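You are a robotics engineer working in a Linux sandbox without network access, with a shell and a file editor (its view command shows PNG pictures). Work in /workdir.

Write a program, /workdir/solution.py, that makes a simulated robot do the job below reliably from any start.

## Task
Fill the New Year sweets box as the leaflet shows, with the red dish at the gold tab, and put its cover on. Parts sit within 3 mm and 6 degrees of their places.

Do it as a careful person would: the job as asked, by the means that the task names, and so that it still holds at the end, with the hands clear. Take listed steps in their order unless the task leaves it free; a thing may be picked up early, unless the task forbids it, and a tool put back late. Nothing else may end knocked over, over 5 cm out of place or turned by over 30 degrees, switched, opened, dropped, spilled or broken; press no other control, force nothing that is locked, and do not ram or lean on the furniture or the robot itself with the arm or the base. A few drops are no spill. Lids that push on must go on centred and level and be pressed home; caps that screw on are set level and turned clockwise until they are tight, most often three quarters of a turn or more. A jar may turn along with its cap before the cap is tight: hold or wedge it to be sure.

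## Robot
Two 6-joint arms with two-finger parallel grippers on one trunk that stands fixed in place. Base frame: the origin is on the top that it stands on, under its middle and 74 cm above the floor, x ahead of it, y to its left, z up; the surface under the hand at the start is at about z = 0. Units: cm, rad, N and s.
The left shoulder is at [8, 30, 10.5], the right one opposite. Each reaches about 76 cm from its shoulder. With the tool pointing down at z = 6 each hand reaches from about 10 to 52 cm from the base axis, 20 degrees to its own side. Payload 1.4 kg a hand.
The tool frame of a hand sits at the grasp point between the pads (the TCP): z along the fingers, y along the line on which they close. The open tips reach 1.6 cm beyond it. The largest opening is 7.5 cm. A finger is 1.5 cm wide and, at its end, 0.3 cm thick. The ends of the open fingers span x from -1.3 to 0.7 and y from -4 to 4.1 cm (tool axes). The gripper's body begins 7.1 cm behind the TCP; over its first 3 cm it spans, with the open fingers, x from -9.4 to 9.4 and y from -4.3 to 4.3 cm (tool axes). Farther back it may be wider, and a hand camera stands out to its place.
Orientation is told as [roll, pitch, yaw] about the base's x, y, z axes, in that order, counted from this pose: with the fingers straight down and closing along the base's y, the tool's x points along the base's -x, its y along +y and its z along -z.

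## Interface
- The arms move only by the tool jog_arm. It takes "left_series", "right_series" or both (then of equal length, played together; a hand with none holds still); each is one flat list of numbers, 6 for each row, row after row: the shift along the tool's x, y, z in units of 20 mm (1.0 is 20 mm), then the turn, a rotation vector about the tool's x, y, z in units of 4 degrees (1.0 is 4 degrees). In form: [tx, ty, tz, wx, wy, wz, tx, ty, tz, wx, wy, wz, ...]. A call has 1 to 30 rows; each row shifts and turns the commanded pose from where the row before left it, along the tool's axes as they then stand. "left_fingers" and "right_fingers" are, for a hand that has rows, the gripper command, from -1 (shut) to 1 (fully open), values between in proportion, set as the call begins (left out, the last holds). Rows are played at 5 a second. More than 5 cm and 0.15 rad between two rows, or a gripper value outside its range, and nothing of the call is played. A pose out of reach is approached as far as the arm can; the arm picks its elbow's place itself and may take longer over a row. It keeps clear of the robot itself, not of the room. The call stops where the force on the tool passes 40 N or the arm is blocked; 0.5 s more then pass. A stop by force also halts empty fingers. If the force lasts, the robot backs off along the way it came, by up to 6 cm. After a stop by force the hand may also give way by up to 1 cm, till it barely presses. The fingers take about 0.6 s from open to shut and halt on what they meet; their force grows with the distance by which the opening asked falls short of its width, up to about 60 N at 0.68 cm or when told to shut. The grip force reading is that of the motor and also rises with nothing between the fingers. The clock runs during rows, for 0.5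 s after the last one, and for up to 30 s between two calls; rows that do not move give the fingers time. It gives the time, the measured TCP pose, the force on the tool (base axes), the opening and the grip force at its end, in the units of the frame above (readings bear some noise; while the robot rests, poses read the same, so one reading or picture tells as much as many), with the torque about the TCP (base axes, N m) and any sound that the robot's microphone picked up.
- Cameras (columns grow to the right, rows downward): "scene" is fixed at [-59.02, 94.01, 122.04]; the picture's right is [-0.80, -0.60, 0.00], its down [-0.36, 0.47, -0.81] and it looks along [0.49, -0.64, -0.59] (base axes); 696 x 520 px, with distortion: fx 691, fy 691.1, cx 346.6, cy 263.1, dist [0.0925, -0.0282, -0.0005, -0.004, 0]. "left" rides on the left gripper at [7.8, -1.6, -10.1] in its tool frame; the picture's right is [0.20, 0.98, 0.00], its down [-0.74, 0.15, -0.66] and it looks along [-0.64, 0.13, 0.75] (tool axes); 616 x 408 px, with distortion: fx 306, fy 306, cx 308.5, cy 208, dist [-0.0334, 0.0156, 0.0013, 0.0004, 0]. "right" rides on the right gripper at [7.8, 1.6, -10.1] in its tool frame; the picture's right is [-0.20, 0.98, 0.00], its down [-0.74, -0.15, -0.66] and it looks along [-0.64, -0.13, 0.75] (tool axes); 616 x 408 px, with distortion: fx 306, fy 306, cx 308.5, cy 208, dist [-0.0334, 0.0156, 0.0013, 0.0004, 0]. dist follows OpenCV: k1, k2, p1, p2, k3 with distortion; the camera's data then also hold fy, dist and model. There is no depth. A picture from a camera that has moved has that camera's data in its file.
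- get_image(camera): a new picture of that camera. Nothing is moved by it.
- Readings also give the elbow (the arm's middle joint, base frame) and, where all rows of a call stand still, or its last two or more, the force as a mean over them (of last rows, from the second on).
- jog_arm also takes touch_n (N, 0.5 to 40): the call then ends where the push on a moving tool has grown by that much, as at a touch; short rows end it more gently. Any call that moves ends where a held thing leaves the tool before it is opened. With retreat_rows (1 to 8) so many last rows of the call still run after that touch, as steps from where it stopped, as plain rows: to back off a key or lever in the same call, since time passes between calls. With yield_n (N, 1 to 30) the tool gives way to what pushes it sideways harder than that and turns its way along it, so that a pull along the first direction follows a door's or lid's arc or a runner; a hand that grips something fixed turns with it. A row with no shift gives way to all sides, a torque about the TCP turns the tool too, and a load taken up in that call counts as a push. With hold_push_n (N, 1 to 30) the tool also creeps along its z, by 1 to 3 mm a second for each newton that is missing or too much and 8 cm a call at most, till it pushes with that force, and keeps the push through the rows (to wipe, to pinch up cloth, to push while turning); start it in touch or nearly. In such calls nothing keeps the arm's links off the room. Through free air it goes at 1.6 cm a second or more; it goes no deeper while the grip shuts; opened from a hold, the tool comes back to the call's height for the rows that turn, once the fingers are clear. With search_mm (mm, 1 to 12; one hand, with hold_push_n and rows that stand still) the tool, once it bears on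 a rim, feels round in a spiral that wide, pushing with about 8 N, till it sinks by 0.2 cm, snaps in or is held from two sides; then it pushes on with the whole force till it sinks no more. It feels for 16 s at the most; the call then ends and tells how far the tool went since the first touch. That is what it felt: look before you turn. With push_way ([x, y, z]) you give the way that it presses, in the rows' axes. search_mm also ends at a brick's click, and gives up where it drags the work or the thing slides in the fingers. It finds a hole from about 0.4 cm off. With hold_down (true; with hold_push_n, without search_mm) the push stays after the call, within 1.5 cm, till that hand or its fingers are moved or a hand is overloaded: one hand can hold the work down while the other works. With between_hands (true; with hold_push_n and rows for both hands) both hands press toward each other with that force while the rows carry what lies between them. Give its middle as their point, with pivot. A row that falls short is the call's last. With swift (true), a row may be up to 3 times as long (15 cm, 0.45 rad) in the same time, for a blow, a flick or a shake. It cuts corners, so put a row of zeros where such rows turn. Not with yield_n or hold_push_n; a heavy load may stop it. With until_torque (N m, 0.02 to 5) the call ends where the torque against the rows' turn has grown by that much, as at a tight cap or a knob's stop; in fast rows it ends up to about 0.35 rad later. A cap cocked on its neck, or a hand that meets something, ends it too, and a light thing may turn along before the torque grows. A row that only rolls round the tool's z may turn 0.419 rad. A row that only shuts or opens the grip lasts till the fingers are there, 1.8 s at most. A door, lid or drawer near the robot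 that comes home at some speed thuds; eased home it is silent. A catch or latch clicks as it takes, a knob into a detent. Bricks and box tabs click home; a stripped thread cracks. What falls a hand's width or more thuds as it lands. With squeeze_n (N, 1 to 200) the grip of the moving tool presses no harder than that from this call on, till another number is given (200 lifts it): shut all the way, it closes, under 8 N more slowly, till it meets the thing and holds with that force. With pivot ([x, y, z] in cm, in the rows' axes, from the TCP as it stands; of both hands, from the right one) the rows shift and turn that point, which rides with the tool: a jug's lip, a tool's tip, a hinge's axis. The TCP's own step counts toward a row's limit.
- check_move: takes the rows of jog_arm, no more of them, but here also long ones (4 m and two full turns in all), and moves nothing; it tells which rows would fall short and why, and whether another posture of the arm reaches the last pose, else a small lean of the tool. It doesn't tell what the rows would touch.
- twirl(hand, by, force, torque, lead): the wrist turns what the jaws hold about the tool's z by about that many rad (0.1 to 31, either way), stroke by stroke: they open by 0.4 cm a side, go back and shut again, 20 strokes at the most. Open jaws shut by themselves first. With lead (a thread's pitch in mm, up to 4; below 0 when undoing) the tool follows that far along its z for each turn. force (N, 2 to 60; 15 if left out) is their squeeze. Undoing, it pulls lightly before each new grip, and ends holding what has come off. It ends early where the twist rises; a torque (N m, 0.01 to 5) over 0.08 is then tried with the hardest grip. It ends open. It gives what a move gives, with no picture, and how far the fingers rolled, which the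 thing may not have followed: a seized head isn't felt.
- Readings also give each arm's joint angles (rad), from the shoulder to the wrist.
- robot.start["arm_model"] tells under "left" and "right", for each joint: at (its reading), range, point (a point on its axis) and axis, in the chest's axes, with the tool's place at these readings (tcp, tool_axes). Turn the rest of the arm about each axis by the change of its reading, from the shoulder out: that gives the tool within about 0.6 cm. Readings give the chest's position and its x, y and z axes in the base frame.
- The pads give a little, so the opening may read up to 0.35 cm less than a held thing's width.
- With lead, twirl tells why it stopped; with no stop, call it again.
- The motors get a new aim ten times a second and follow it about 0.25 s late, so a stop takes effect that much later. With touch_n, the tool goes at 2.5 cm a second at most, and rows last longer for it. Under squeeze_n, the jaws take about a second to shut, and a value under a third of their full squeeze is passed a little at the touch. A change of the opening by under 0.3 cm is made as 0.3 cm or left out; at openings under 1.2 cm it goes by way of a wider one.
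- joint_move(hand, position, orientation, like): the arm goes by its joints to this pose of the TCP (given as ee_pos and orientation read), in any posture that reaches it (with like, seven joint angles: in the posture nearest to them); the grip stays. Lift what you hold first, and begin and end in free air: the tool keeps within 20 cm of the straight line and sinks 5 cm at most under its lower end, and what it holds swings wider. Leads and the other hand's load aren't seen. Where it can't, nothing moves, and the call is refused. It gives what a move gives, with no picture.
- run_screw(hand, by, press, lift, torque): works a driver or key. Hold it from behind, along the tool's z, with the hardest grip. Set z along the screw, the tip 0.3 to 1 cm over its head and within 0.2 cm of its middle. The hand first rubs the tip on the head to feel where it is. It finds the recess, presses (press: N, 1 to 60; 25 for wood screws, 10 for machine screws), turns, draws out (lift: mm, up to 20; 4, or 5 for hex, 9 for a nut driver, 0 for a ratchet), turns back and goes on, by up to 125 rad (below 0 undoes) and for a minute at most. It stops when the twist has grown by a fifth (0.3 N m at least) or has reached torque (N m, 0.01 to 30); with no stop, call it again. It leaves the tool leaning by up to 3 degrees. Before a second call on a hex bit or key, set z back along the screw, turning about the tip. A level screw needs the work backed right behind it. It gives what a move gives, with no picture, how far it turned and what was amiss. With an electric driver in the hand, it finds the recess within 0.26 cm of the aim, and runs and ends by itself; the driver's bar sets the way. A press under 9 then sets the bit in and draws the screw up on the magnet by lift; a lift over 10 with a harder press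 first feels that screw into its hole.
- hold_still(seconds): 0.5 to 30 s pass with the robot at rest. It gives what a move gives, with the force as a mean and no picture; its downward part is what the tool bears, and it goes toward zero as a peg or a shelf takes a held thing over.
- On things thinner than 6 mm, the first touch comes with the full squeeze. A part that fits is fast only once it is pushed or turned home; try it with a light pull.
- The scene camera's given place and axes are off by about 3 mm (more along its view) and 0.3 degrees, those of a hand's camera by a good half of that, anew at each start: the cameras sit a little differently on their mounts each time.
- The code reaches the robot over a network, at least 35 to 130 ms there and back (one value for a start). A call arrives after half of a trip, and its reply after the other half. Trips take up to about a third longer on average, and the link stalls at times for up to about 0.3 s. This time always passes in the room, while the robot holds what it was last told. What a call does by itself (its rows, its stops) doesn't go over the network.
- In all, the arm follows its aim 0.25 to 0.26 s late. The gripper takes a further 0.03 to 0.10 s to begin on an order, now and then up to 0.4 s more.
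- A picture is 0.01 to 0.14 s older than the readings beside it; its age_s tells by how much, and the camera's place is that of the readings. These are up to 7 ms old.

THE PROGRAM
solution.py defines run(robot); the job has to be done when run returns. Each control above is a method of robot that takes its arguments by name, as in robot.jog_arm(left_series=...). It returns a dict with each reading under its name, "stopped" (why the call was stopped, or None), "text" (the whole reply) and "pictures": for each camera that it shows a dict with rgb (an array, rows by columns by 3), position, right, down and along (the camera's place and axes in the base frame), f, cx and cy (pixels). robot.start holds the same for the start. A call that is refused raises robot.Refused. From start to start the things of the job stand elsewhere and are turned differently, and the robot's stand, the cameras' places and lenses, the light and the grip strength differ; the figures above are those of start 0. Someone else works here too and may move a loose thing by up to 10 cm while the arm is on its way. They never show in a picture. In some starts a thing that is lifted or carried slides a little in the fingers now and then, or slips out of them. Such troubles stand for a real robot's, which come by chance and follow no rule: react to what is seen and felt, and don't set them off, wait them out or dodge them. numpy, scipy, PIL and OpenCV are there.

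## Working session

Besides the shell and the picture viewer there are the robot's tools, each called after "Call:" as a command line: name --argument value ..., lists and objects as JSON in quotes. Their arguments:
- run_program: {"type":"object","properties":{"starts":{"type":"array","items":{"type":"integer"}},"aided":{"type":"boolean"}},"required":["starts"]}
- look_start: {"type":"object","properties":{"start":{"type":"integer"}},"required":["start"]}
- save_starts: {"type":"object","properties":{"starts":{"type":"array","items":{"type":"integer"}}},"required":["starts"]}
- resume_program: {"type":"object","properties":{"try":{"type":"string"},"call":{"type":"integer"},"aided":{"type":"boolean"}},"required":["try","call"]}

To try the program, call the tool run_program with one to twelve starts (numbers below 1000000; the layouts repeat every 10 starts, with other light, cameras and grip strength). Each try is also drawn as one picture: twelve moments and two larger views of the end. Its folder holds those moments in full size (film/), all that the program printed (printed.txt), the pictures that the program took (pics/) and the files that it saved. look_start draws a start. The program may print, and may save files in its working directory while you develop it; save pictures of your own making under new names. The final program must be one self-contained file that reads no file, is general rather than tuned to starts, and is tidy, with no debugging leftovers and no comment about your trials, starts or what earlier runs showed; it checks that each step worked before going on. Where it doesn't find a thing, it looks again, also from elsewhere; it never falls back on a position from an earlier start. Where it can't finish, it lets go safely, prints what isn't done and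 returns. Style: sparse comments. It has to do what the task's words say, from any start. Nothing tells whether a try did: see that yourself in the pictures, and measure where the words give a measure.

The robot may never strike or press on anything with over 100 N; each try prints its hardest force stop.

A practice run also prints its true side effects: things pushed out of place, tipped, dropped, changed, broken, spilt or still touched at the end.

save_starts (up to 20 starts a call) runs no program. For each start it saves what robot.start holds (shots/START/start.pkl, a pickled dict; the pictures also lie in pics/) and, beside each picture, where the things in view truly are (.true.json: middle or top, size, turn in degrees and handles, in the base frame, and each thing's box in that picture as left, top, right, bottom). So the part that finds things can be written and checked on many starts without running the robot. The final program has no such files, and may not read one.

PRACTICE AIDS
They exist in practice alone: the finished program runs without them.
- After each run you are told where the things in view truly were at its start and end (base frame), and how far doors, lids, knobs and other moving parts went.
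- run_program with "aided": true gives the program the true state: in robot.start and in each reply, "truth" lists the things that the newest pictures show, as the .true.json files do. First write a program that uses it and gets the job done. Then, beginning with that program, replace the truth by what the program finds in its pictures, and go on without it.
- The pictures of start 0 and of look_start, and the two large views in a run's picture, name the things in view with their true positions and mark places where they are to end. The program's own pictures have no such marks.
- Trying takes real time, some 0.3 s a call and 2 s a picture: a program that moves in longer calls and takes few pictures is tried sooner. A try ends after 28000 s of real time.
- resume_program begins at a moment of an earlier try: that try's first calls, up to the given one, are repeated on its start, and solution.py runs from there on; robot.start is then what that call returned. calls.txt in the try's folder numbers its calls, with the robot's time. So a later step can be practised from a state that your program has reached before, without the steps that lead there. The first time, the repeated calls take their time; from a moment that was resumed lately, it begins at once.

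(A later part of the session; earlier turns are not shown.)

```bash
cd /workdir && cat fing.py && cat t4.py && cat t7.py && cat ba.py && cat mont.py && cat zoom.py
```

```text
from vis import *
from scipy.optimize import least_squares
np.set_printoptions(precision=3,suppress=True,linewidth=200)
# x front, thickness, z ; back edge x,z
def finger_shape(o,F,B):
    rows=[]
    for sg in(1,-1):
        for line,w in((np.array([[x,sg*(o/2+t),z] for x,t,z in F]),-sg),(np.array([[x,sg*o/2,z] for x,z in B]),sg)):
            for a,b in zip(line,line[1:]):
                for f in np.linspace(.12,.88,10): rows.append(np.r_[a+(b-a)*f,(b-a)/np.linalg.norm(b-a),0,0,0,0,w,0,0,1])
    return Shape('dark',circle(.01)+99,circle(.01)+99,0,[('dark',np.array(rows))])
V=[]
for s in range(20):
    st=pickle.load(open(f'shots/{s}/start.pkl','rb'))
    for side in('right','left'):
        p=st['pictures'][side];M=inv(pose(st[side+'_ee_pos'],rot(st[side+'_orientation'])))@cam_pose(p)
        fr=np.ones((408,616));fr[-60:]=0
        V.append([View(p,free=fr),inv(M),inv(M),side])
Mr=np.mean([v[1] for v in V[::2]],0);Ml=np.mean([v[1] for v in V[1::2]],0)
print(inv(Mr),inv(Ml))
def back(u,v):
    e=V[0];f=lambda x:project(e[0].pic,ap(e[1],np.array([x[0],-3.755+.15,x[1]])))-(np.array([615,407])-((np.array([u,v])+.5)/3-.5))
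    return least_squares(f,[-1,0.]).x
B=np.array([back(1173,694),back(1149,645),back(1130,440),back(1114,200)]);print(B)
F=np.array([[.75,.28,1.4],[.75,.76,-1.43],[.75,2.48,-5.6],[.75,2.48,-6.5]])
for it in range(5):
    sh=finger_shape(7.5,F,B);D=[]
    for v in V:
        k={};v[2],q,n=fit(v[0],sh,v[2],sigma=(.3,.3,.3,.002,.002,.002),reaches=(20,14,9,6,4,3) if it==0 else (4,3),keep=k);D.append((k,q))
    off=np.array([diff(v[1],v[2]) for v in V]);print('q',np.round(np.percentile([d[1] for d in D],[0,10,50]),2),'mean',off.mean(0),'sd',off.std(0))
    def res(x):
        f=F.copy();b=B.copy();f[:,1:]+=x[:8].reshape(4,2);b+=x[8:16].reshape(4,2);f[:,0]+=x[16]
        r=finger_shape(7.5,f,b).rows[:,:3];out=[x[:17]/.05,[(f[0,2]-1.5)/.1,(f[0,0]-.72)/.05]]
        for i,(v,(k,q)) in enumerate(zip(V,D)):
            T=step(v[2],np.r_[x[17+3*i:20+3*i],0,0,0])
            out+=[((v[0].px(ap(T,r[k['idx']]))-k['q'])*k['n']).sum(1)*np.sqrt(k['gain'])*.5,diff(v[1],T)[:3]/.17]
        return np.concatenate(out)
    x=least_squares(res,np.zeros(17+3*len(V)),loss='soft_l1',max_nfev=6).x
    F[:,1:]+=x[:8].reshape(4,2);B+=x[8:16].reshape(4,2);F[:,0]+=x[16]
    for i,v in enumerate(V): v[2]=step(v[2],np.r_[x[17+3*i:20+3*i],0,0,0])
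print(F,B);print(off[:12,:3],np.degrees(off[:12,3:]))
from vis import *
import time
from mont import mont
np.set_printoptions(precision=2,suppress=True,linewidth=200)
L=[e for e in pickle.load(open('runs/005_start0/log.pkl','rb')) if e['kind']=='pic']
TP=truth_poses(json.load(open('shots/0/pics/000_scene.true.json')))
def gmask(pic):
    m=np.ones((408,616),np.uint8)
    for poly in ([(20,98),(85,20),(75,0),(550,0),(550,25),(505,100),(440,175),(400,236),(385,236),(372,200),(368,62),(308,64),(296,28),(180,36),(222,262),(210,268),(160,215),(40,132)],):
        cv2.fillPoly(m,[np.array(poly)],0)
    return m[::-1,::-1].copy()
if __name__=='__main__':
  ims=[];FITS=[]
  for e in L[:11]:
    v=View(e['pic'],free=gmask(e['pic'])); items=[]
    for n in('red','green','blue','yellow','white','pink'):
        t=time.time();c=search(v,n,TP[n][:2,3],5)
        if c[0][0]<.45: continue
        sh=dish_shape(n);k={}
        T,q,cnt=fit(v,sh,inv(v.C)@c[0][1],keep=k); items.append((sh,T,k))
        d=diff(TP[n],v.C@T)
        print(len(ims),n,[round(x[0],2) for x in c],round(q,2),cnt,d[:3],np.degrees(d[3:]),round(time.time()-t,2))
        FITS.append((len(ims),n,T,q,cnt))
    ims.append(draw(v,items))
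  mont([ims[i] for i in(1,2,3,9)],'/tmp/a.png',2,.8)
  pickle.dump(FITS,open('/tmp/fits.pkl','wb'))
from t4 import *
from scipy.optimize import least_squares
st=pickle.load(open('shots/0/start.pkl','rb'));K=Kin(st,'right')
OB=[o for o in pickle.load(open('/tmp/ob.pkl','rb')) if o[2] is not None and o[1]!='purple']
M=OB[0][3]
def lever(q):
    T,F=K.fk(q,True);g=ap(T,np.array([-3,0,-10.]));out=[]
    for j in(1,2,3,4,5):
        out.append(np.cross(g-ap(F[j],K.pt[j]),[0,0,-1.])@(F[j][:3,:3]@K.ax[j]))
    return np.r_[0,out]/30
LV=[lever(o[2]) for o in OB]
for mode in(0,1,2):
    def res(x,show=False):
        out=[]
        for o,lv in zip(OB,LV):
            C=step(pose(x[18:21],rv(x[21:24]))@K.fk(o[2]+x[:6]+x[12:18]*lv)@M,x[6:12])
            d=diff(o[4],inv(C)@TP[o[1]])
            S=np.linalg.inv(o[5])*4+np.diag(np.square([.07,.07,.07,.004,.004,.008]))
            out.append(np.linalg.solve(np.linalg.cholesky(S),d))
            if show: print(o[0],o[1],round(o[6],2),o[7],d[:3],np.degrees(d[3:]),np.degrees(np.sqrt(np.diag(S)[3:5])))
        return np.concatenate(out+[x/np.r_[[.1]*6,[.2]*3,[.003]*3,[1e-5 if mode<1 else .05]*6,[3]*3,[1e-5 if mode<2 else .02]*3]])
    s=least_squares(res,np.zeros(24),loss='soft_l1',x_scale='jac');x=s.x
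    print(mode,s.cost,np.degrees(x[:6]),x[6:9],np.degrees(x[9:12]),np.degrees(x[12:18]),x[18:21],np.degrees(x[21:]))
    if mode==1: res(x,True)
from t4 import *
from scipy.optimize import least_squares
def bundle(obs,make,par,free,rounds=4,fixw=None):
    # obs: list of [view,name,T,others]
    for it in range(rounds):
        data=[]
        for o in obs:
            sh=make(o[1],**par);k={}
            o[2],q,c=fit(o[0],sh,o[2],o[3],reaches=(4,3,2),keep=k)
            k2=match(o[0],sh,o[2],k['idx'],4 if it<2 else 2.5)
            data.append((sh,k['idx'],k2,q))
        print('quality',np.round([d[3] for d in data],2))
        base={n:make(n,**par) for n in set(o[1] for o in obs)}
        def rows(n,p):
            r=make(n,**p).rows
            return r[:,:3] if len(r)==len(base[n].rows) else None
        D={}
        for n in base:
            D[n]=[]
            for f in free:
                r=rows(n,{**par,f:par[f]+1e-4})
                D[n].append((r-base[n].rows[:,:3])/1e-4 if r is not None else (base[n].rows[:,:3]-rows(n,{**par,f:par[f]-1e-4}))/1e-4)
            D[n]=np.array(D[n])
        def res(x):
            out=[]
            for i,(o,(sh,idx,(q,n,g),_)) in enumerate(zip(obs,data)):
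                P=sh.rows[idx,:3]+np.tensordot(x[:len(free)],D[o[1]][:,idx],1)
                out.append(((o[0].px(ap(step(o[2],x[len(free)+6*i:][:6]),P))-q)*n).sum(1)*np.sqrt(g))
            return np.concatenate(out)
        s=least_squares(res,np.zeros(len(free)+6*len(obs)),loss='cauchy',f_scale=.5 if it>1 else 1.,max_nfev=15)
        for f,d in zip(free,s.x): par[f]+=float(d)
        for i,o in enumerate(obs): o[2]=step(o[2],s.x[len(free)+6*i:][:6])
        print({k:round(v,3) for k,v in par.items()},'mad',np.median(np.abs(s.fun[s.fun!=0])).round(3))
    return par
if __name__=='__main__':
    F=pickle.load(open('/tmp/fits.pkl','rb'))
    V={i:View(L[i]['pic'],free=gmask(L[i]['pic'])) for i in range(11)}
    for n in (9,7,5,13):
        obs=[[V[i],nn,T,()] for i,nn,T,q,c in F if q>.53 and c>74 and T[2,3]<24]
        par=bundle(obs,dish_shape,dict(Ro=12.1,ri=4.6,g=.35,wall=.3,h=3.2,fill=1.7,n=n),['Ro','ri','g','wall','fill'])
        if n==9:
            ims=[]
            for o in obs:
                k={};sh=dish_shape(o[1],**par);T,q,c=fit(o[0],sh,o[2],reaches=(2,),keep=k);im=draw(o[0],[(sh,T,k)],3)
                u,v=(np.array([616,408])-o[0].px(ap(T,np.array([0,0,2.]))))*3
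                ims.append(cv2.getRectSubPix(im,(640,520),(float(u),float(v))))
            mont(ims[:9],'/tmp/a.png',3)
import sys,cv2,numpy as np
def mont(files,out,cols=3,scale=1.0,flip=False,label=True):
    ims=[]
    for f in files:
        im=cv2.imread(f) if isinstance(f,str) else f
        if flip: im=np.ascontiguousarray(im[::-1,::-1])
        if scale!=1: im=cv2.resize(im,None,fx=scale,fy=scale,interpolation=cv2.INTER_CUBIC if scale>1 else cv2.INTER_AREA)
        if label and isinstance(f,str): cv2.putText(im,f.split('/')[-1][:-4],(4,14),0,0.5,(255,0,255),1)
        ims.append(im)
    h=max(i.shape[0] for i in ims);w=max(i.shape[1] for i in ims)
    rows=(len(ims)+cols-1)//cols
    M=np.zeros((rows*h,cols*w,3),np.uint8)
    for k,i in enumerate(ims):
        M[k//cols*h:k//cols*h+i.shape[0],k%cols*w:k%cols*w+i.shape[1]]=i
    cv2.imwrite(out,M)
if __name__=='__main__':
    mont(sys.argv[5:],sys.argv[1],int(sys.argv[2]),float(sys.argv[3]),bool(int(sys.argv[4])))
import cv2,numpy as np
from mont import mont
def crop(f,x,y,w,h,s,flip=True,gain=1):
    im=cv2.imread(f)
    if flip: im=im[::-1,::-1]
    im=np.clip(im[y:y+h,x:x+w]*float(gain),0,255).astype(np.uint8)
    return cv2.resize(im,None,fx=s,fy=s,interpolation=cv2.INTER_CUBIC)
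if __name__=='__main__':
    a='runs/004_start0/pics/';b='runs/005_start0/pics/'
    mont([crop(a+'006_right.png',90,200,200,140,4,gain=1.4),crop(b+'013_right.png',20,90,200,140,4,gain=1.4),crop(b+'035_right.png',190,160,200,140,4,gain=1.3),crop(b+'048_right.png',200,170,100,70,8),
      crop(b+'005_right.png',200,205,240,200,3.3),crop(a+'020_right.png',180,170,200,160,4,gain=2)],'/tmp/a.png',2)
```

View /workdir/start0/pics/000_scene.png

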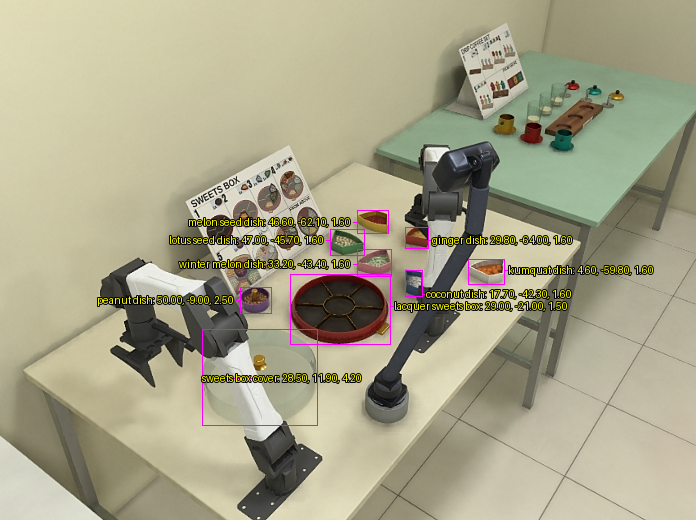

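```bash
cd /workdir && cat e1.py; ls runs runs/004_start0/pics runs/005_start0/pics; python3 -c "
import json
d=json.load(open('shots/0/pics/000_scene.true.json'))
for o in (d['things'] if isinstance(d,dict) else d): print(o)
"; python3 mont.py /tmp/a.png 4 0.6 0 $(for i in 0 1 2 3 4 5 6 7 8 9 10 11; do echo shots/$i/pics/000_scene.png; done)
```

```text
def run(robot):
    R=Arm(robot,'right');k=R.k
    np.set_printoptions(linewidth=200,formatter={'float':lambda x:f'{x:6.1f}'})
    R.goto(R.aim([28,-26,12]));R.goto(R.aim([28,-22,8],40))
    q0=k.ik(R.cmd);out=[]
    seq=list(range(0,45,5))+list(range(40,-45,-5))+list(range(-40,5,5))
    for a in seq:
        q=q0+a*1e-3*np.array([.5,1,-1,.7,.5,.7])
        R.rows([k.fk(q)]*2); out.append((q-q0,k.ik(R.T)-q0))
        print(a,(q-q0)*1e3,(k.ik(R.T)-q)*1e3,R.r['right_wrist_force'],R.r['clock'])
    def chk(T):
        d=inv(R.cmd)@T
        r=robot.check_move(right_series=[float(x) for x in np.r_[d[:3,3]/2,np.degrees(vr(d[:3,:3]))/4]])
        return r
    r=chk(R.aim([16,-28,4],0));print(r.keys(),r['text'])
    r=chk(R.aim([26,-28,4],0));print(r.keys(),r['text'])
    R.goto(R.aim([30,-30,8],0))
    for yaw in(0,40,80,115):
      R.goto(R.aim([30,-30,8],yaw*.9))
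      for tilt in(0,20,40):
        for zz in(3.3,9):
            P=[R.aim([6+d,-30,zz],yaw*(.9 if yaw>100 else 1),tilt) for d in np.arange(30,4,-1.)]
            c=R.cmd;rows=[]
            for T in P:
                d=inv(c)@T;rows+=[float(x) for x in np.r_[d[:3,3]/2,np.degrees(vr(d[:3,:3]))/4]];c=T
            r=robot.check_move(right_series=rows);print('CHK',yaw,tilt,zz,r['text'][:260].replace('\n',' '))
runs:
002_start1
003_start0
004_start0
005_start0
006_start2

runs/004_start0/pics:
000_left.json
000_left.png
000_right.json
000_right.png
000_scene.json
000_scene.png
003_right.json
003_right.png
006_right.json
006_right.png
008_right.json
008_right.png
011_right.json
011_right.png
013_right.json
013_right.png
016_right.json
016_right.png
018_right.json
018_right.png
020_right.json
020_right.png
023_right.json
023_right.png
025_right.json
025_right.png
028_right.json
028_right.png
031_right.json
031_right.png
033_right.json
033_right.png
036_right.json
036_right.png
038_right.json
038_right.png
041_right.json
041_right.png
044_right.json
044_right.png
046_right.json
046_right.png
049_right.json
049_right.png
051_right.json
051_right.png
054_right.json
054_right.png
058_right.json
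058_right.png
060_right.json
060_right.png
062_right.json
062_right.png
066_right.json
066_right.png
068_right.json
068_right.png
071_right.json
071_right.png
075_left.json
075_left.png
077_left.json
077_left.png
080_left.json
080_left.png
082_left.json
082_left.png

runs/005_start0/pics:
000_left.json
000_left.png
000_right.json
000_right.png
000_scene.json
000_scene.png
003_right.json
003_right.png
005_right.json
005_right.png
008_right.json
008_right.png
010_right.json
010_right.png
013_right.json
013_right.png
016_right.json
016_right.png
018_right.json
018_right.png
021_right.json
021_right.png
024_right.json
024_right.png
026_right.json
026_right.png
029_right.json
029_right.png
033_right.json
033_right.png
035_right.json
035_right.png
037_right.json
037_right.png
041_right.json
041_right.png
043_right.json
043_right.png
046_right.json
046_right.png
048_right.json
048_right.png
053_left.json
053_left.png
056_left.json
056_left.png
058_left.json
058_left.png
060_left.json
060_left.png
063_left.json
063_left.png
065_right.json
065_right.png
067_right.json
067_right.png
069_right.json
069_right.png
072_right.json
072_right.png
074_right.json
074_right.png
075_left.json
075_left.png
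077_left.json
077_left.png
{'name': 'lacquer sweets box', 'centre': [29.0, -21.0, 1.5], 'size': [26.8, 28.6, 3.0], 'yaw': -87.0, 'tilt': 0, 'foot_top_z': [0.0, 3.0], 'box': [290, 274, 390, 344]}
{'name': 'ginger dish', 'centre': [29.8, -64.0, 1.6], 'size': [11.5, 7.5, 3.2], 'yaw': -102.0, 'tilt': 0, 'foot_top_z': [0.0, 3.2], 'box': [405, 227, 428, 248]}
{'name': 'lotus seed dish', 'centre': [47.0, -45.7, 1.6], 'size': [11.5, 7.5, 3.2], 'yaw': 178.0, 'tilt': 0, 'foot_top_z': [0.0, 3.2], 'box': [330, 229, 364, 255]}
{'name': 'coconut dish', 'centre': [17.7, -42.3, 1.6], 'size': [11.5, 7.5, 3.2], 'yaw': -175.0, 'tilt': 0, 'foot_top_z': [0.0, 3.2], 'box': [405, 270, 422, 296]}
{'name': 'melon seed dish', 'centre': [46.6, -62.1, 1.6], 'size': [11.5, 7.5, 3.2], 'yaw': 4.0, 'tilt': 0, 'foot_top_z': [0.0, 3.2], 'box': [357, 210, 388, 233]}
{'name': 'kumquat dish', 'centre': [4.6, -59.8, 1.6], 'size': [11.5, 7.5, 3.2], 'yaw': -125.0, 'tilt': 0, 'foot_top_z': [0.0, 3.2], 'box': [468, 259, 504, 284]}
{'name': 'winter melon dish', 'centre': [33.2, -43.4, 1.6], 'size': [11.5, 7.5, 3.2], 'yaw': -106.0, 'tilt': 0, 'foot_top_z': [0.0, 3.2], 'box': [357, 249, 391, 276]}
{'name': 'peanut dish', 'centre': [50.0, -9.0, 2.5], 'size': [8.0, 8.0, 5.0], 'yaw': -89.0, 'tilt': 0, 'foot_top_z': [0.0, 5.0], 'handles': [[50.0, -9.0, 4.3]], 'box': [240, 287, 271, 313]}
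{'name': 'sweets box cover', 'centre': [28.5, 11.9, 4.2], 'size': [26.7, 26.7, 8.3], 'yaw': -177.0, 'tilt': 0, 'foot_top_z': [0.0, 8.3], 'handles': [[28.5, 11.9, 7.6]], 'box': [202, 329, 317, 425]}
```

View /tmp/a.png

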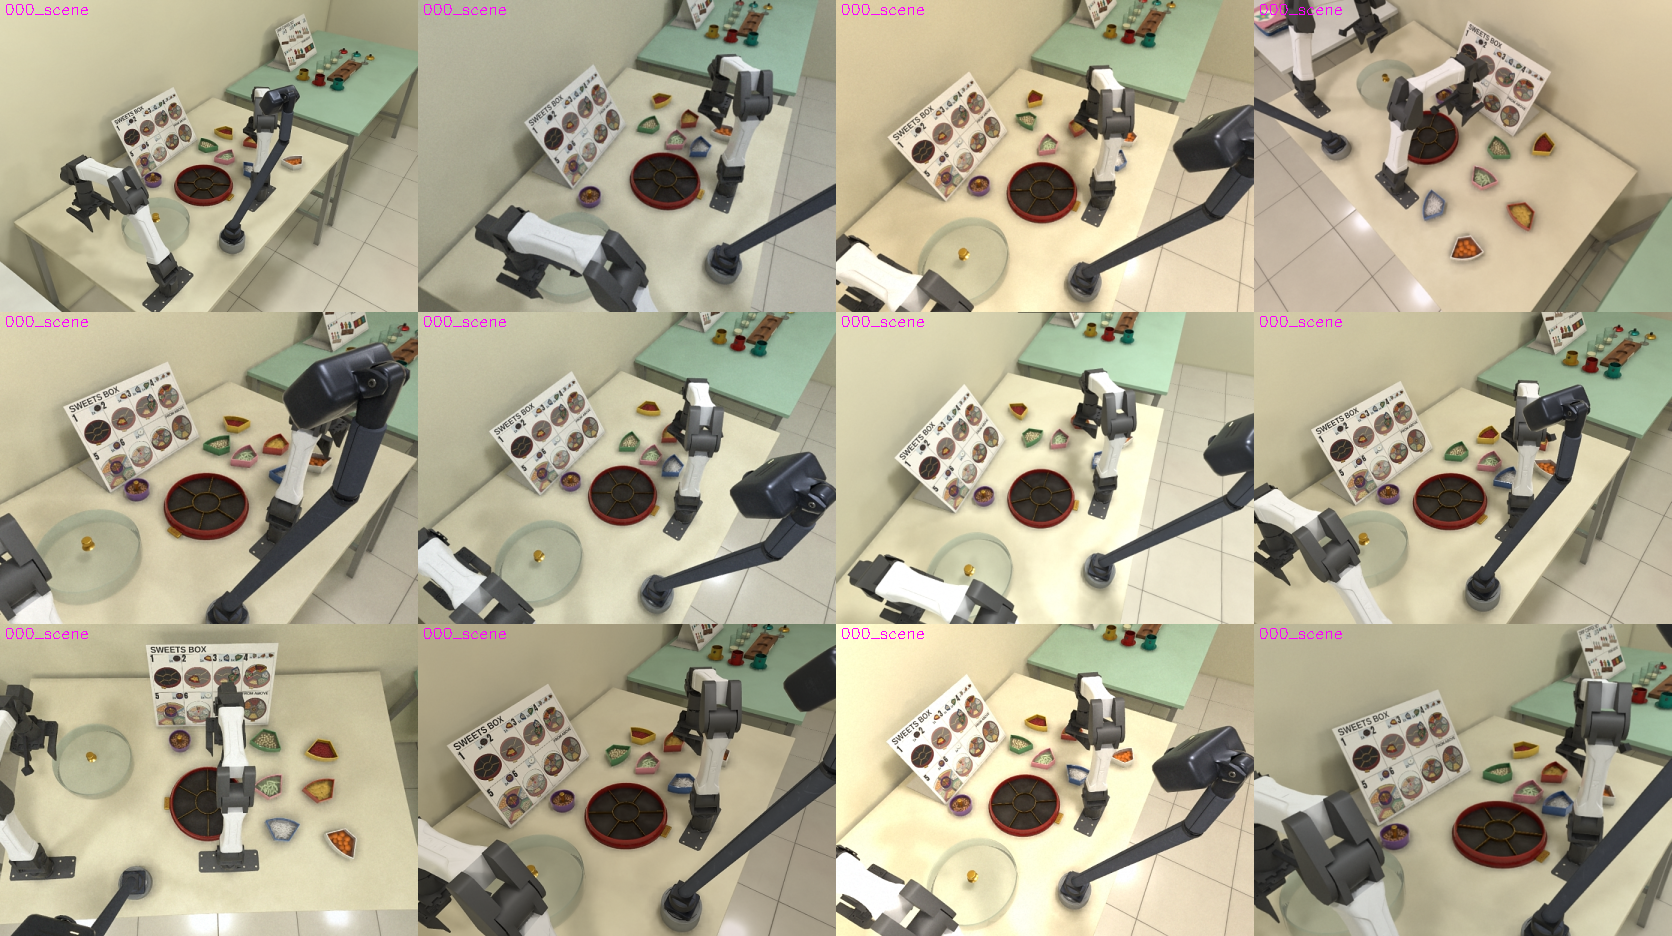

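```bash
cd /workdir && python3 mont.py /tmp/a.png 4 0.75 1 $(for i in 003 005 008 010 013 016 033 035 037 041 043 046 048 065 072 074; do echo runs/005_start0/pics/${i}_right.png; done); python3 mont.py /tmp/b.png 4 0.75 1 $(for i in 003 006 008 011 013 016 018 020 023 025 028 031 ; do echo runs/004_start0/pics/${i}_right.png; done) runs/004_start0/pics/0{75,77,80,82}_left.png
```

```text
(no output)
```

View /tmp/a.png

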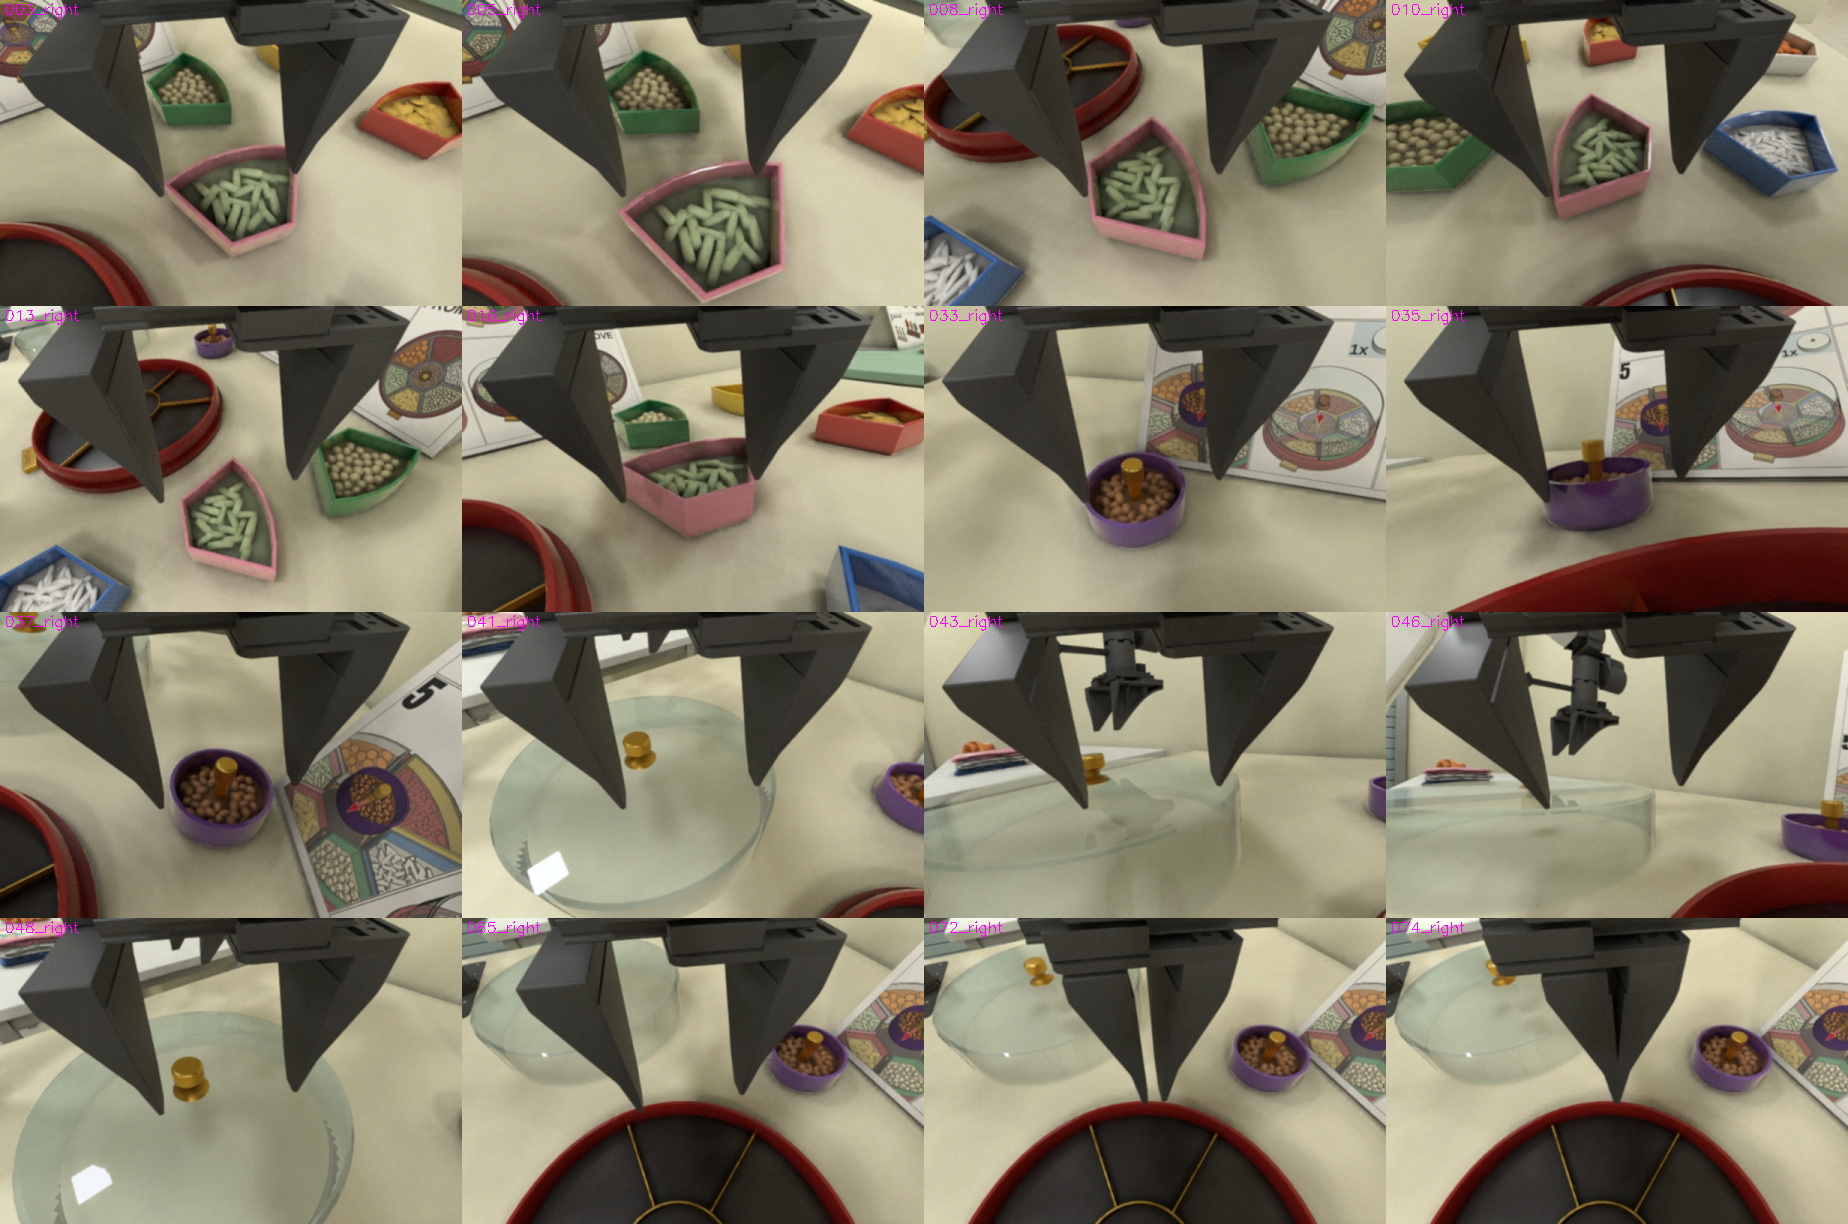

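View /tmp/b.png

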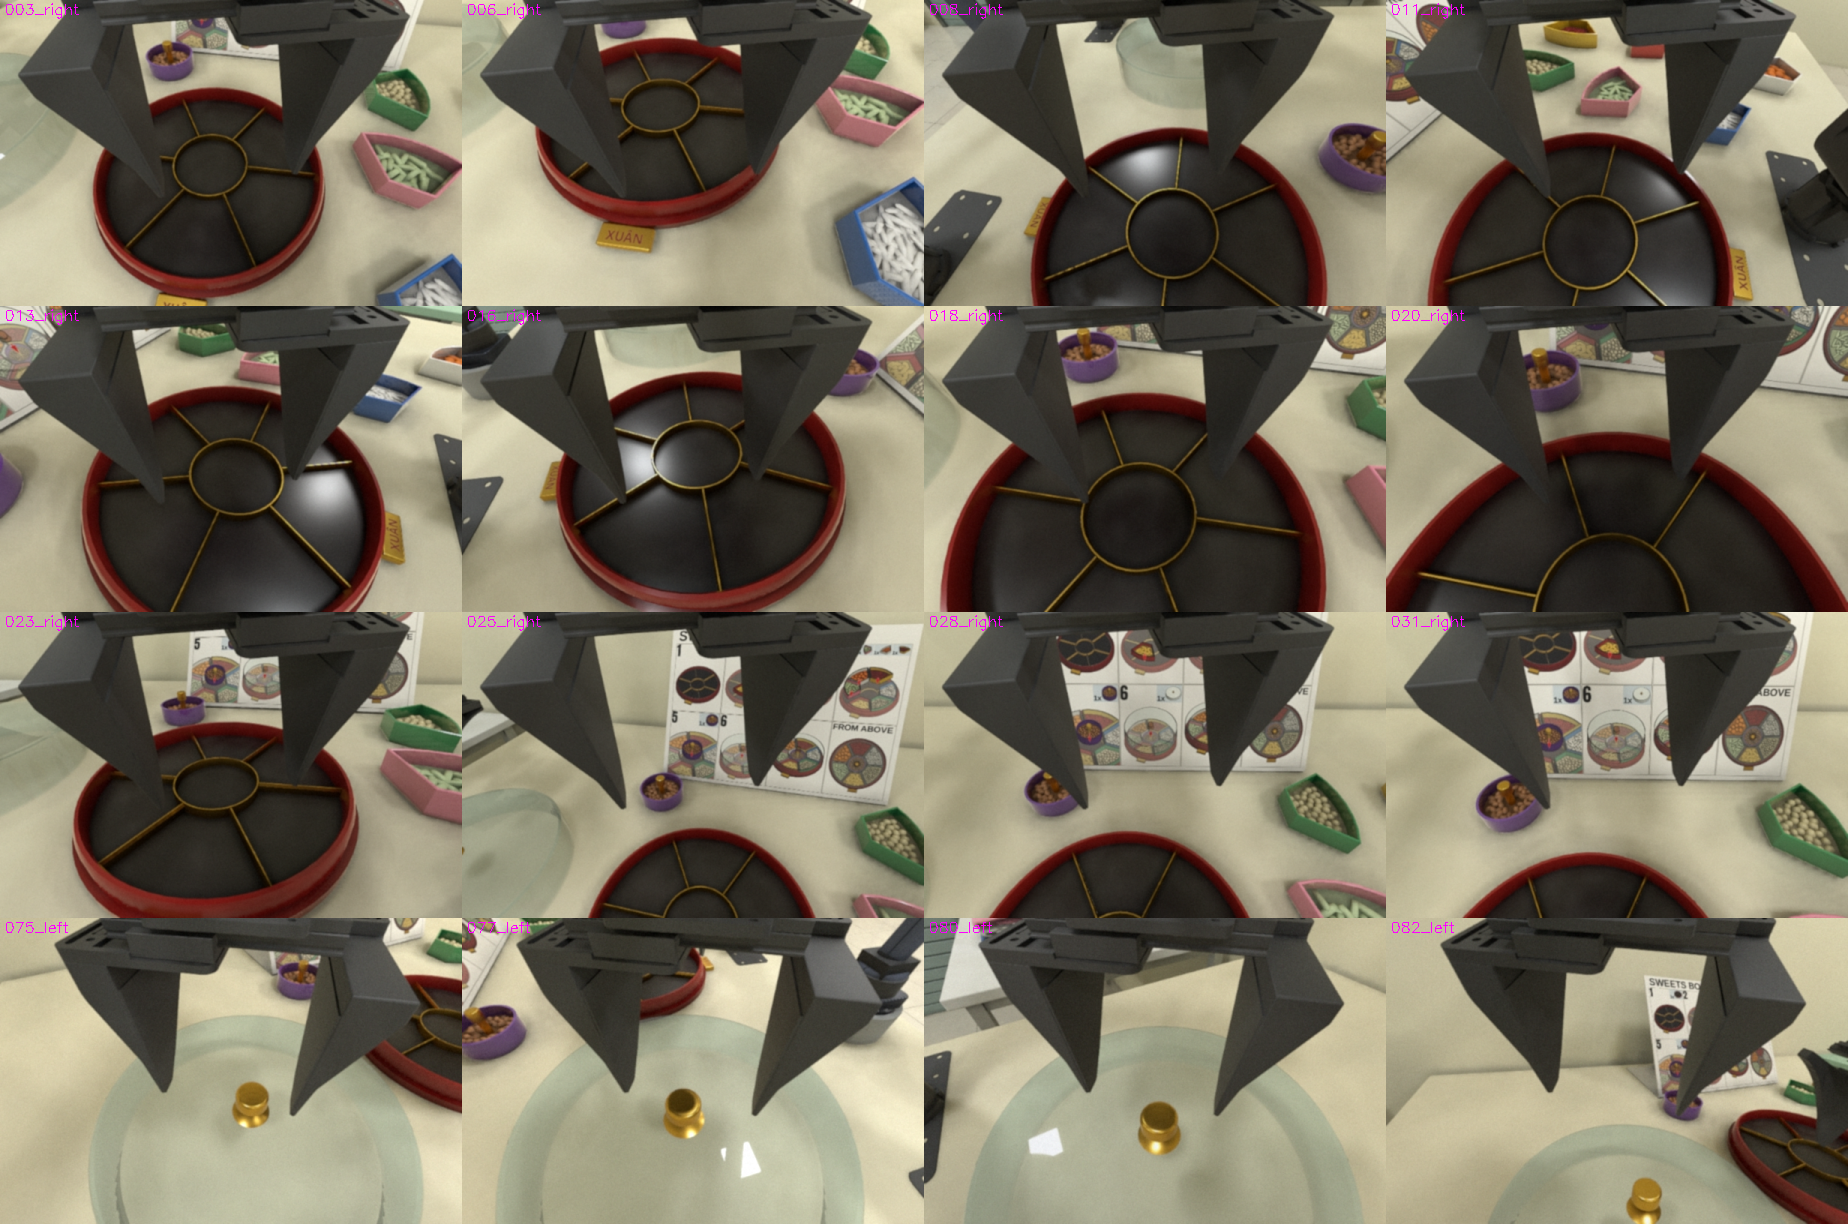

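```bash
cd /workdir && head -50 runs/006_start2/printed.txt; cat runs/006_start2/calls.txt | head; python3 - <<'E'
import pickle,numpy as np
st=pickle.load(open('shots/0/start.pkl','rb'))
print(st.keys())
print(st['arm_model']['right'])
import json
for s in range(10):
    d=json.load(open(f'shots/{s}/pics/000_scene.true.json'))
    d=d['things'] if isinstance(d,dict) else d
    print(s,[(o['name'][:6],o['centre'][:2],o['yaw']) for o in d])
E
```

```text
right at [  28.0  -26.0   12.0] err [   0.2   -0.2   -0.1] [   0.2    0.2   -0.0] f [1.1, -0.3, 0.3] minz 12.0
right at [  28.0  -22.0    8.0] err [   0.1   -0.1    0.3] [   0.3   -0.4   -0.7] f [0.2, -0.4, 0.3] minz 8.0
0 [   0.0    0.0    0.0    0.0    0.0    0.0] [  -4.9   -7.5   -6.1    3.9   -1.7    4.4] [0.7, -0.5, 0.5] 6.5
5 [   2.5    5.0   -5.0    3.5    2.5    3.5] [  -7.2  -12.8   -0.8    0.4   -4.2    1.1] [-0.5, -1.3, 0.7] 7.5
10 [   5.0   10.0  -10.0    7.0    5.0    7.0] [  -4.7   -9.2    5.8   -3.8   -2.8   -3.4] [-0.1, -0.3, -0.2] 8.5
15 [   7.5   15.0  -15.0   10.5    7.5   10.5] [  -6.9  -14.1   10.6   -7.3   -5.3   -6.6] [-0.9, -0.4, 0.4] 9.5
20 [  10.0   20.0  -20.0   14.0   10.0   14.0] [  -3.5   -4.0   11.2   -3.4   -4.2   -5.1] [-0.3, 0.0, 0.1] 10.5
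25 [  12.5   25.0  -25.0   17.5   12.5   17.5] [  -6.1   -8.7   15.8   -6.9   -6.7   -8.7] [-0.2, 0.0, -0.1] 11.5
30 [  15.0   30.0  -30.0   21.0   15.0   21.0] [  -7.3   -5.1    7.3   -1.3   -6.5  -10.8] [-0.6, -0.7, -0.6] 12.5
35 [  17.5   35.0  -35.0   24.5   17.5   24.5] [  -9.6   -9.6   11.4   -4.3   -9.0  -14.1] [0.2, -0.8, -0.3] 13.5
40 [  20.0   40.0  -40.0   28.0   20.0   28.0] [  -6.6   -7.4    9.2   -4.0   -8.2   -7.1] [-0.7, 0.0, -0.4] 14.6
40 [  20.0   40.0  -40.0   28.0   20.0   28.0] [  -7.0   -7.3    9.0   -3.5   -9.0   -7.5] [-0.6, -1.0, -1.0] 15.6
35 [  17.5   35.0  -35.0   24.5   17.5   24.5] [  -3.8   -2.3    4.0   -0.5   -5.7   -3.3] [-1.3, -1.0, -0.9] 16.6
30 [  15.0   30.0  -30.0   21.0   15.0   21.0] [  -1.3    2.7   -1.0    3.0   -3.2    0.2] [-0.4, -0.3, -0.2] 17.6
25 [  12.5   25.0  -25.0   17.5   12.5   17.5] [  -3.0    5.7   -3.1    2.2   -2.9    3.5] [1.0, 0.5, -0.5] 18.6
20 [  10.0   20.0  -20.0   14.0   10.0   14.0] [  -1.4    9.7   -5.3    4.7    0.3    0.1] [0.5, 0.7, 0.6] 19.6
15 [   7.5   15.0  -15.0   10.5    7.5   10.5] [   2.5   11.4   -9.3    7.7    3.4    4.9] [-0.1, 0.5, -0.2] 20.7
10 [   5.0   10.0  -10.0    7.0    5.0    7.0] [   2.7   11.4   -7.4    6.6    3.0    3.1] [1.8, 0.8, 0.4] 21.7
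5 [   2.5    5.0   -5.0    3.5    2.5    3.5] [   4.6   16.9  -12.1   10.3    3.8    6.0] [1.2, 0.6, 0.4] 22.7
0 [   0.0    0.0    0.0    0.0    0.0    0.0] [   2.4   10.9   -6.6    5.4    1.7    3.7] [0.6, 1.3, 0.3] 23.7
-5 [  -2.5   -5.0    5.0   -3.5   -2.5   -3.5] [   4.7   15.4  -11.1    8.9    4.2    7.0] [-0.5, -0.1, 0.1] 24.7
-10 [  -5.0  -10.0   10.0   -7.0   -5.0   -7.0] [   3.9    9.3   -5.3    4.1    3.3    1.2] [0.5, 0.6, 0.2] 25.7
-15 [  -7.5  -15.0   15.0  -10.5   -7.5  -10.5] [   6.4   14.3  -10.3    7.6    5.8    4.7] [1.6, 0.3, 0.4] 26.7
-20 [ -10.0  -20.0   20.0  -14.0  -10.0  -14.0] [   3.8    9.2   -5.6    4.6    6.0    4.1] [0.6, 0.6, 0.1] 27.7
-25 [ -12.5  -25.0   25.0  -17.5  -12.5  -17.5] [   6.3   14.3  -10.2    7.7    8.5    7.6] [0.3, 0.7, 0.4] 28.8
-30 [ -15.0  -30.0   30.0  -21.0  -15.0  -21.0] [   8.9   15.5  -11.8   11.6   11.0   11.2] [1.2, 0.6, -0.6] 29.8
-35 [ -17.5  -35.0   35.0  -24.5  -17.5  -24.5] [   5.1   11.4   -8.5    6.9    7.2    5.5] [-0.3, 1.9, 0.3] 31.0
-40 [ -20.0  -40.0   40.0  -28.0  -20.0  -28.0] [   7.8   16.0  -13.2   10.4    9.7    9.2] [0.7, 1.3, 1.0] 32.0
-40 [ -20.0  -40.0   40.0  -28.0  -20.0  -28.0] [   7.8   16.0  -13.2   10.4    9.7    9.2] [0.2, -0.2, -0.6] 33.0
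-35 [ -17.5  -35.0   35.0  -24.5  -17.5  -24.5] [   5.0   10.9   -7.7    6.5    7.2    5.3] [0.6, 1.2, 0.2] 34.0
-30 [ -15.0  -30.0   30.0  -21.0  -15.0  -21.0] [   2.5    5.9   -2.7    3.0    4.7    1.8] [0.6, 1.5, 0.2] 35.0
-25 [ -12.5  -25.0   25.0  -17.5  -12.5  -17.5] [   1.2    2.3    1.3    0.8    3.3   -0.4] [-0.3, 0.5, -0.1] 36.0
-20 [ -10.0  -20.0   20.0  -14.0  -10.0  -14.0] [  -1.3   -2.7    6.3   -2.7    0.8   -3.9] [0.1, -0.6, -0.8] 37.1
-15 [  -7.5  -15.0   15.0  -10.5   -7.5  -10.5] [  -4.4   -8.7   12.0   -7.5   -2.8   -8.0] [-0.9, -0.3, -0.8] 38.1
-10 [  -5.0  -10.0   10.0   -7.0   -5.0   -7.0] [  -3.3   -6.7   11.1   -5.5   -4.4  -12.0] [-0.3, -1.4, 0.0] 39.1
-5 [  -2.5   -5.0    5.0   -3.5   -2.5   -3.5] [  -5.6   -2.7    7.5   -3.1   -3.6   -8.3] [-1.0, -0.1, -0.3] 40.1
0 [   0.0    0.0    0.0    0.0    0.0    0.0] [  -8.1   -7.8   12.2   -6.2   -6.1  -11.8] [-0.9, 0.1, 0.4] 41.1
dict_keys(['stopped', 'text', 'right hand would fall short', 'truth', 'pictures']) right hand would fall short: row 1 (row 1: the arm would meet the robot's body; short by 5.5 cm and 0.332 rad; no clear posture reaches the last pose from here; it does with the tool turned by [-0.436, 0.297, 0.0] rad about the base axes)
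dict_keys(['stopped', 'text', 'every row is in reach', 'truth', 'pictures']) every row is in reach
right at [  30.0  -30.0    8.0] err [  -0.2    0.1   -0.1] [  -0.1   -0.0    0.7] f [-0.9, -0.8, -0.6] minz 8.0
right at [  30.0  -30.0    8.0] err [  -0.2    0.0   -0.1] [  -0.1   -0.0    0.5] f [-0.5, 0.0, -0.2] minz 8.0
CHK 0 0 3.3 right hand would fall short: row 16, 17, 18, 19, 20, 21, 22, 23, 24, 25, 26 (row 16: the arm would meet the robot's body; short by 1.0 cm and 0.0 rad; no clear posture reaches the last pose from here)
CHK 0 0 9 right hand would fall short: row 20, 21, 22, 23, 24, 25, 26 (row 20: the arm would meet the robot's body; short by 0.5 cm and 0.0 rad; no clear posture reaches the last pose from here)
CHK 0 20 3.3 right hand would fall short: row 12, 13, 14, 15, 16, 17, 18, 19, 20, 21, 22, 23, 24, 25, 26 (row 12: the arm would meet the robot's body; short by 1.2 cm and 0.0 rad; no clear posture reaches the last pose from here)
CHK 0 20 9 right hand would fall short: row 15, 16, 17, 18, 19, 20, 21, 22, 23, 24, 25, 26 (row 15: the arm would meet the robot's body; short by 1.3 cm and 0.0 rad; no clear posture reaches the last pose from here)
CHK 0 40 3.3 right hand would fall short: row 11, 12, 13, 14, 15, 16, 17, 18, 19, 20, 21, 22, 23, 24, 25, 26 (row 11: the arm would meet the robot's body; short by 0.6 cm and 0.0 rad; no clear posture reaches the last pose from here)
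CHK 0 40 9 right hand would fall short: row 10, 11, 12, 13, 14, 15, 16, 17, 18, 19, 20, 21, 22, 23, 24, 25, 26 (row 10: the arm would meet the robot's body; short by 0.9 cm and 0.0 rad; no clear posture reaches the last pose from here)
right at [  30.0  -30.0    8.0] err [   0.2   -0.1   -0.1] [  -0.1    0.3   -0.7] f [0.5, -0.5, 0.6] minz 8.0
CHK 40 0 3.3 right hand would fall short: row 19, 20, 21, 22, 23, 24, 25, 26 (row 19: the arm would meet the robot's body; short by 1.1 cm and 0.0 rad; no clear posture reaches the last pose from here)
CHK 40 0 9 right hand would fall short: row 22, 23, 24, 25, 26 (row 22: the arm would meet the robot's body; short by 0.8 cm and 0.0 rad; no clear posture reaches the last pose from here)
1 3.2 s jog_arm
2 5.5 s jog_arm
3 6.5 s jog_arm
4 7.5 s jog_arm
5 8.5 s jog_arm
6 9.5 s jog_arm
7 10.5 s jog_arm
8 11.5 s jog_arm
9 12.5 s jog_arm
10 13.5 s jog_arm
dict_keys(['stopped', 'text', 'clock', 'left_ee_pos', 'left_orientation', 'left_wrist_force', 'left_ft_torque', 'left_opening', 'left_finger_force', 'left_joint angles', 'left_elbow', 'right_ee_pos', 'right_orientation', 'right_wrist_force', 'right_ft_torque', 'right_opening', 'right_finger_force', 'right_joint angles', 'right_elbow', 'chest position', 'chest axes', 'pictures', 'arm_model'])
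{'at': [-1.02364, 0.02775, 0.0, 1.79856, 1.31336, 1.57865, -1.02451], 'range': [[-2.58309, 3.01942], [-1.53589, 2.05949], [0.0, 0.0], [0.03491, 3.05433], [-1.53589, 1.53589], [0.03491, 3.10669], [-2.05949, 2.05949]], 'point': [[6.0, -30.0, -4.09], [7.04, -31.71, 0.0], [7.04, -31.71, 0.0], [7.42, -32.33, 26.39], [20.55, -53.87, 26.01], [22.61, -57.26, 18.62], [20.53, -53.9, 15.08]], 'axis': [[0.0, 0.0, 1.0], [0.854, 0.5203, 0.0], [0.0, 0.0, 0.0], [0.854, 0.5203, 0.0], [0.854, 0.5203, 0.0], [-0.5203, 0.854, -0.002], [-0.0057, -0.0058, -1.0]], 'slides': [False, False, False, False, False, False, False], 'tcp': [16.06, -53.98, 2.0], 'tool_axes': [[-1.0, -0.001, 0.0057], [-0.001, 1.0, -0.0058], [-0.0057, -0.0058, -1.0]]}
0 [('lacque', [29.0, -21.0], -87.0), ('ginger', [29.8, -64.0], -102.0), ('lotus ', [47.0, -45.7], 178.0), ('coconu', [17.7, -42.3], -175.0), ('melon ', [46.6, -62.1], 4.0), ('kumqua', [4.6, -59.8], -125.0), ('winter', [33.2, -43.4], -106.0), ('peanut', [50.0, -9.0], -89.0), ('sweets', [28.5, 11.9], -177.0)]
1 [('lacque', [26.9, -24.2], -92.0), ('ginger', [30.6, -61.7], -86.0), ('lotus ', [45.1, -50.0], -109.0), ('coconu', [20.7, -46.0], -95.0), ('melon ', [48.2, -69.8], 66.0), ('kumqua', [14.1, -59.9], 5.0), ('winter', [31.1, -45.8], -91.0), ('peanut', [48.8, -4.1], -74.0), ('sweets', [42.0, 17.3], -6.0)]
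2 [('lacque', [26.2, -24.2], -90.0), ('ginger', [28.9, -62.8], 76.0), ('lotus ', [51.2, -55.6], -16.0), ('coconu', [7.1, -50.7], -115.0), ('melon ', [55.6, -70.9], -70.0), ('kumqua', [7.1, -65.7], -98.0), ('winter', [35.3, -45.7], -80.0), ('peanut', [48.9, -14.8], -88.0), ('sweets', [35.3, 10.8], 175.0)]
3 [('lacque', [29.1, -21.5], -88.0), ('ginger', [31.1, -72.0], 84.0), ('lotus ', [45.9, -47.5], -104.0), ('coconu', [10.6, -46.8], 34.0), ('melon ', [60.5, -60.1], 11.0), ('kumqua', [8.1, -65.8], 144.0), ('winter', [31.4, -52.1], -83.0), ('peanut', [49.9, -10.9], -87.0), ('sweets', [36.0, 12.7], 72.0), ('leafle', [65.7, -26.6], -90.0)]
4 [('lacque', [29.7, -23.9], -178.0), ('ginger', [30.3, -64.0], -89.0), ('lotus ', [46.0, -49.6], -109.0), ('coconu', [17.8, -52.4], 11.0), ('melon ', [50.6, -64.3], -156.0), ('kumqua', [14.7, -64.8], -152.0), ('winter', [34.5, -50.7], -88.0), ('peanut', [50.3, -14.0], -86.0), ('sweets', [39.3, 10.4], -71.0)]
5 [('lacque', [29.1, -25.0], -86.0), ('ginger', [29.8, -63.4], -84.0), ('lotus ', [42.2, -48.6], -86.0), ('coconu', [20.0, -47.0], -87.0), ('melon ', [47.3, -72.9], 23.0), ('kumqua', [15.4, -62.9], -131.0), ('winter', [30.2, -47.2], -92.0), ('peanut', [50.0, -18.0], -92.0), ('sweets', [36.3, 12.1], -67.0)]
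6 [('lacque', [27.9, -20.6], -84.0), ('ginger', [26.9, -67.1], 134.0), ('lotus ', [44.9, -49.2], 70.0), ('coconu', [10.6, -47.2], 38.0), ('melon ', [57.7, -63.8], -33.0), ('kumqua', [6.2, -61.8], -177.0), ('winter', [31.8, -52.0], -89.0), ('peanut', [49.5, -12.2], -82.0), ('sweets', [38.4, 16.2], 102.0)]
7 [('lacque', [30.3, -24.3], -91.0), ('ginger', [22.9, -74.8], -14.0), ('lotus ', [45.2, -47.2], -91.0), ('coconu', [20.3, -46.0], -99.0), ('melon ', [41.5, -64.5], -88.0), ('kumqua', [11.4, -60.4], -19.0), ('winter', [31.0, -50.1], -91.0), ('peanut', [50.3, -12.8], -93.0), ('sweets', [38.3, 9.4], -82.0)]
8 [('lacque', [26.1, -22.7], 179.0), ('ginger', [28.9, -63.1], -75.0), ('lotus ', [48.7, -45.9], 72.0), ('coconu', [15.6, -48.3], -98.0), ('melon ', [44.2, -65.6], 77.0), ('kumqua', [11.2, -67.9], 42.0), ('winter', [30.7, -45.6], -68.0), ('peanut', [49.5, -14.1], -92.0), ('sweets', [41.9, 15.9], -117.0), ('leafle', [65.7, -26.3], -90.0)]
9 [('lacque', [27.5, -21.4], -89.0), ('ginger', [30.6, -63.4], -85.0), ('lotus ', [46.8, -45.7], 81.0), ('coconu', [17.7, -43.2], 30.0), ('melon ', [44.5, -60.6], -176.0), ('kumqua', [12.8, -64.8], -23.0), ('winter', [33.4, -46.3], -89.0), ('peanut', [49.1, -15.3], -83.0), ('sweets', [36.7, 12.7], -175.0)]
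```

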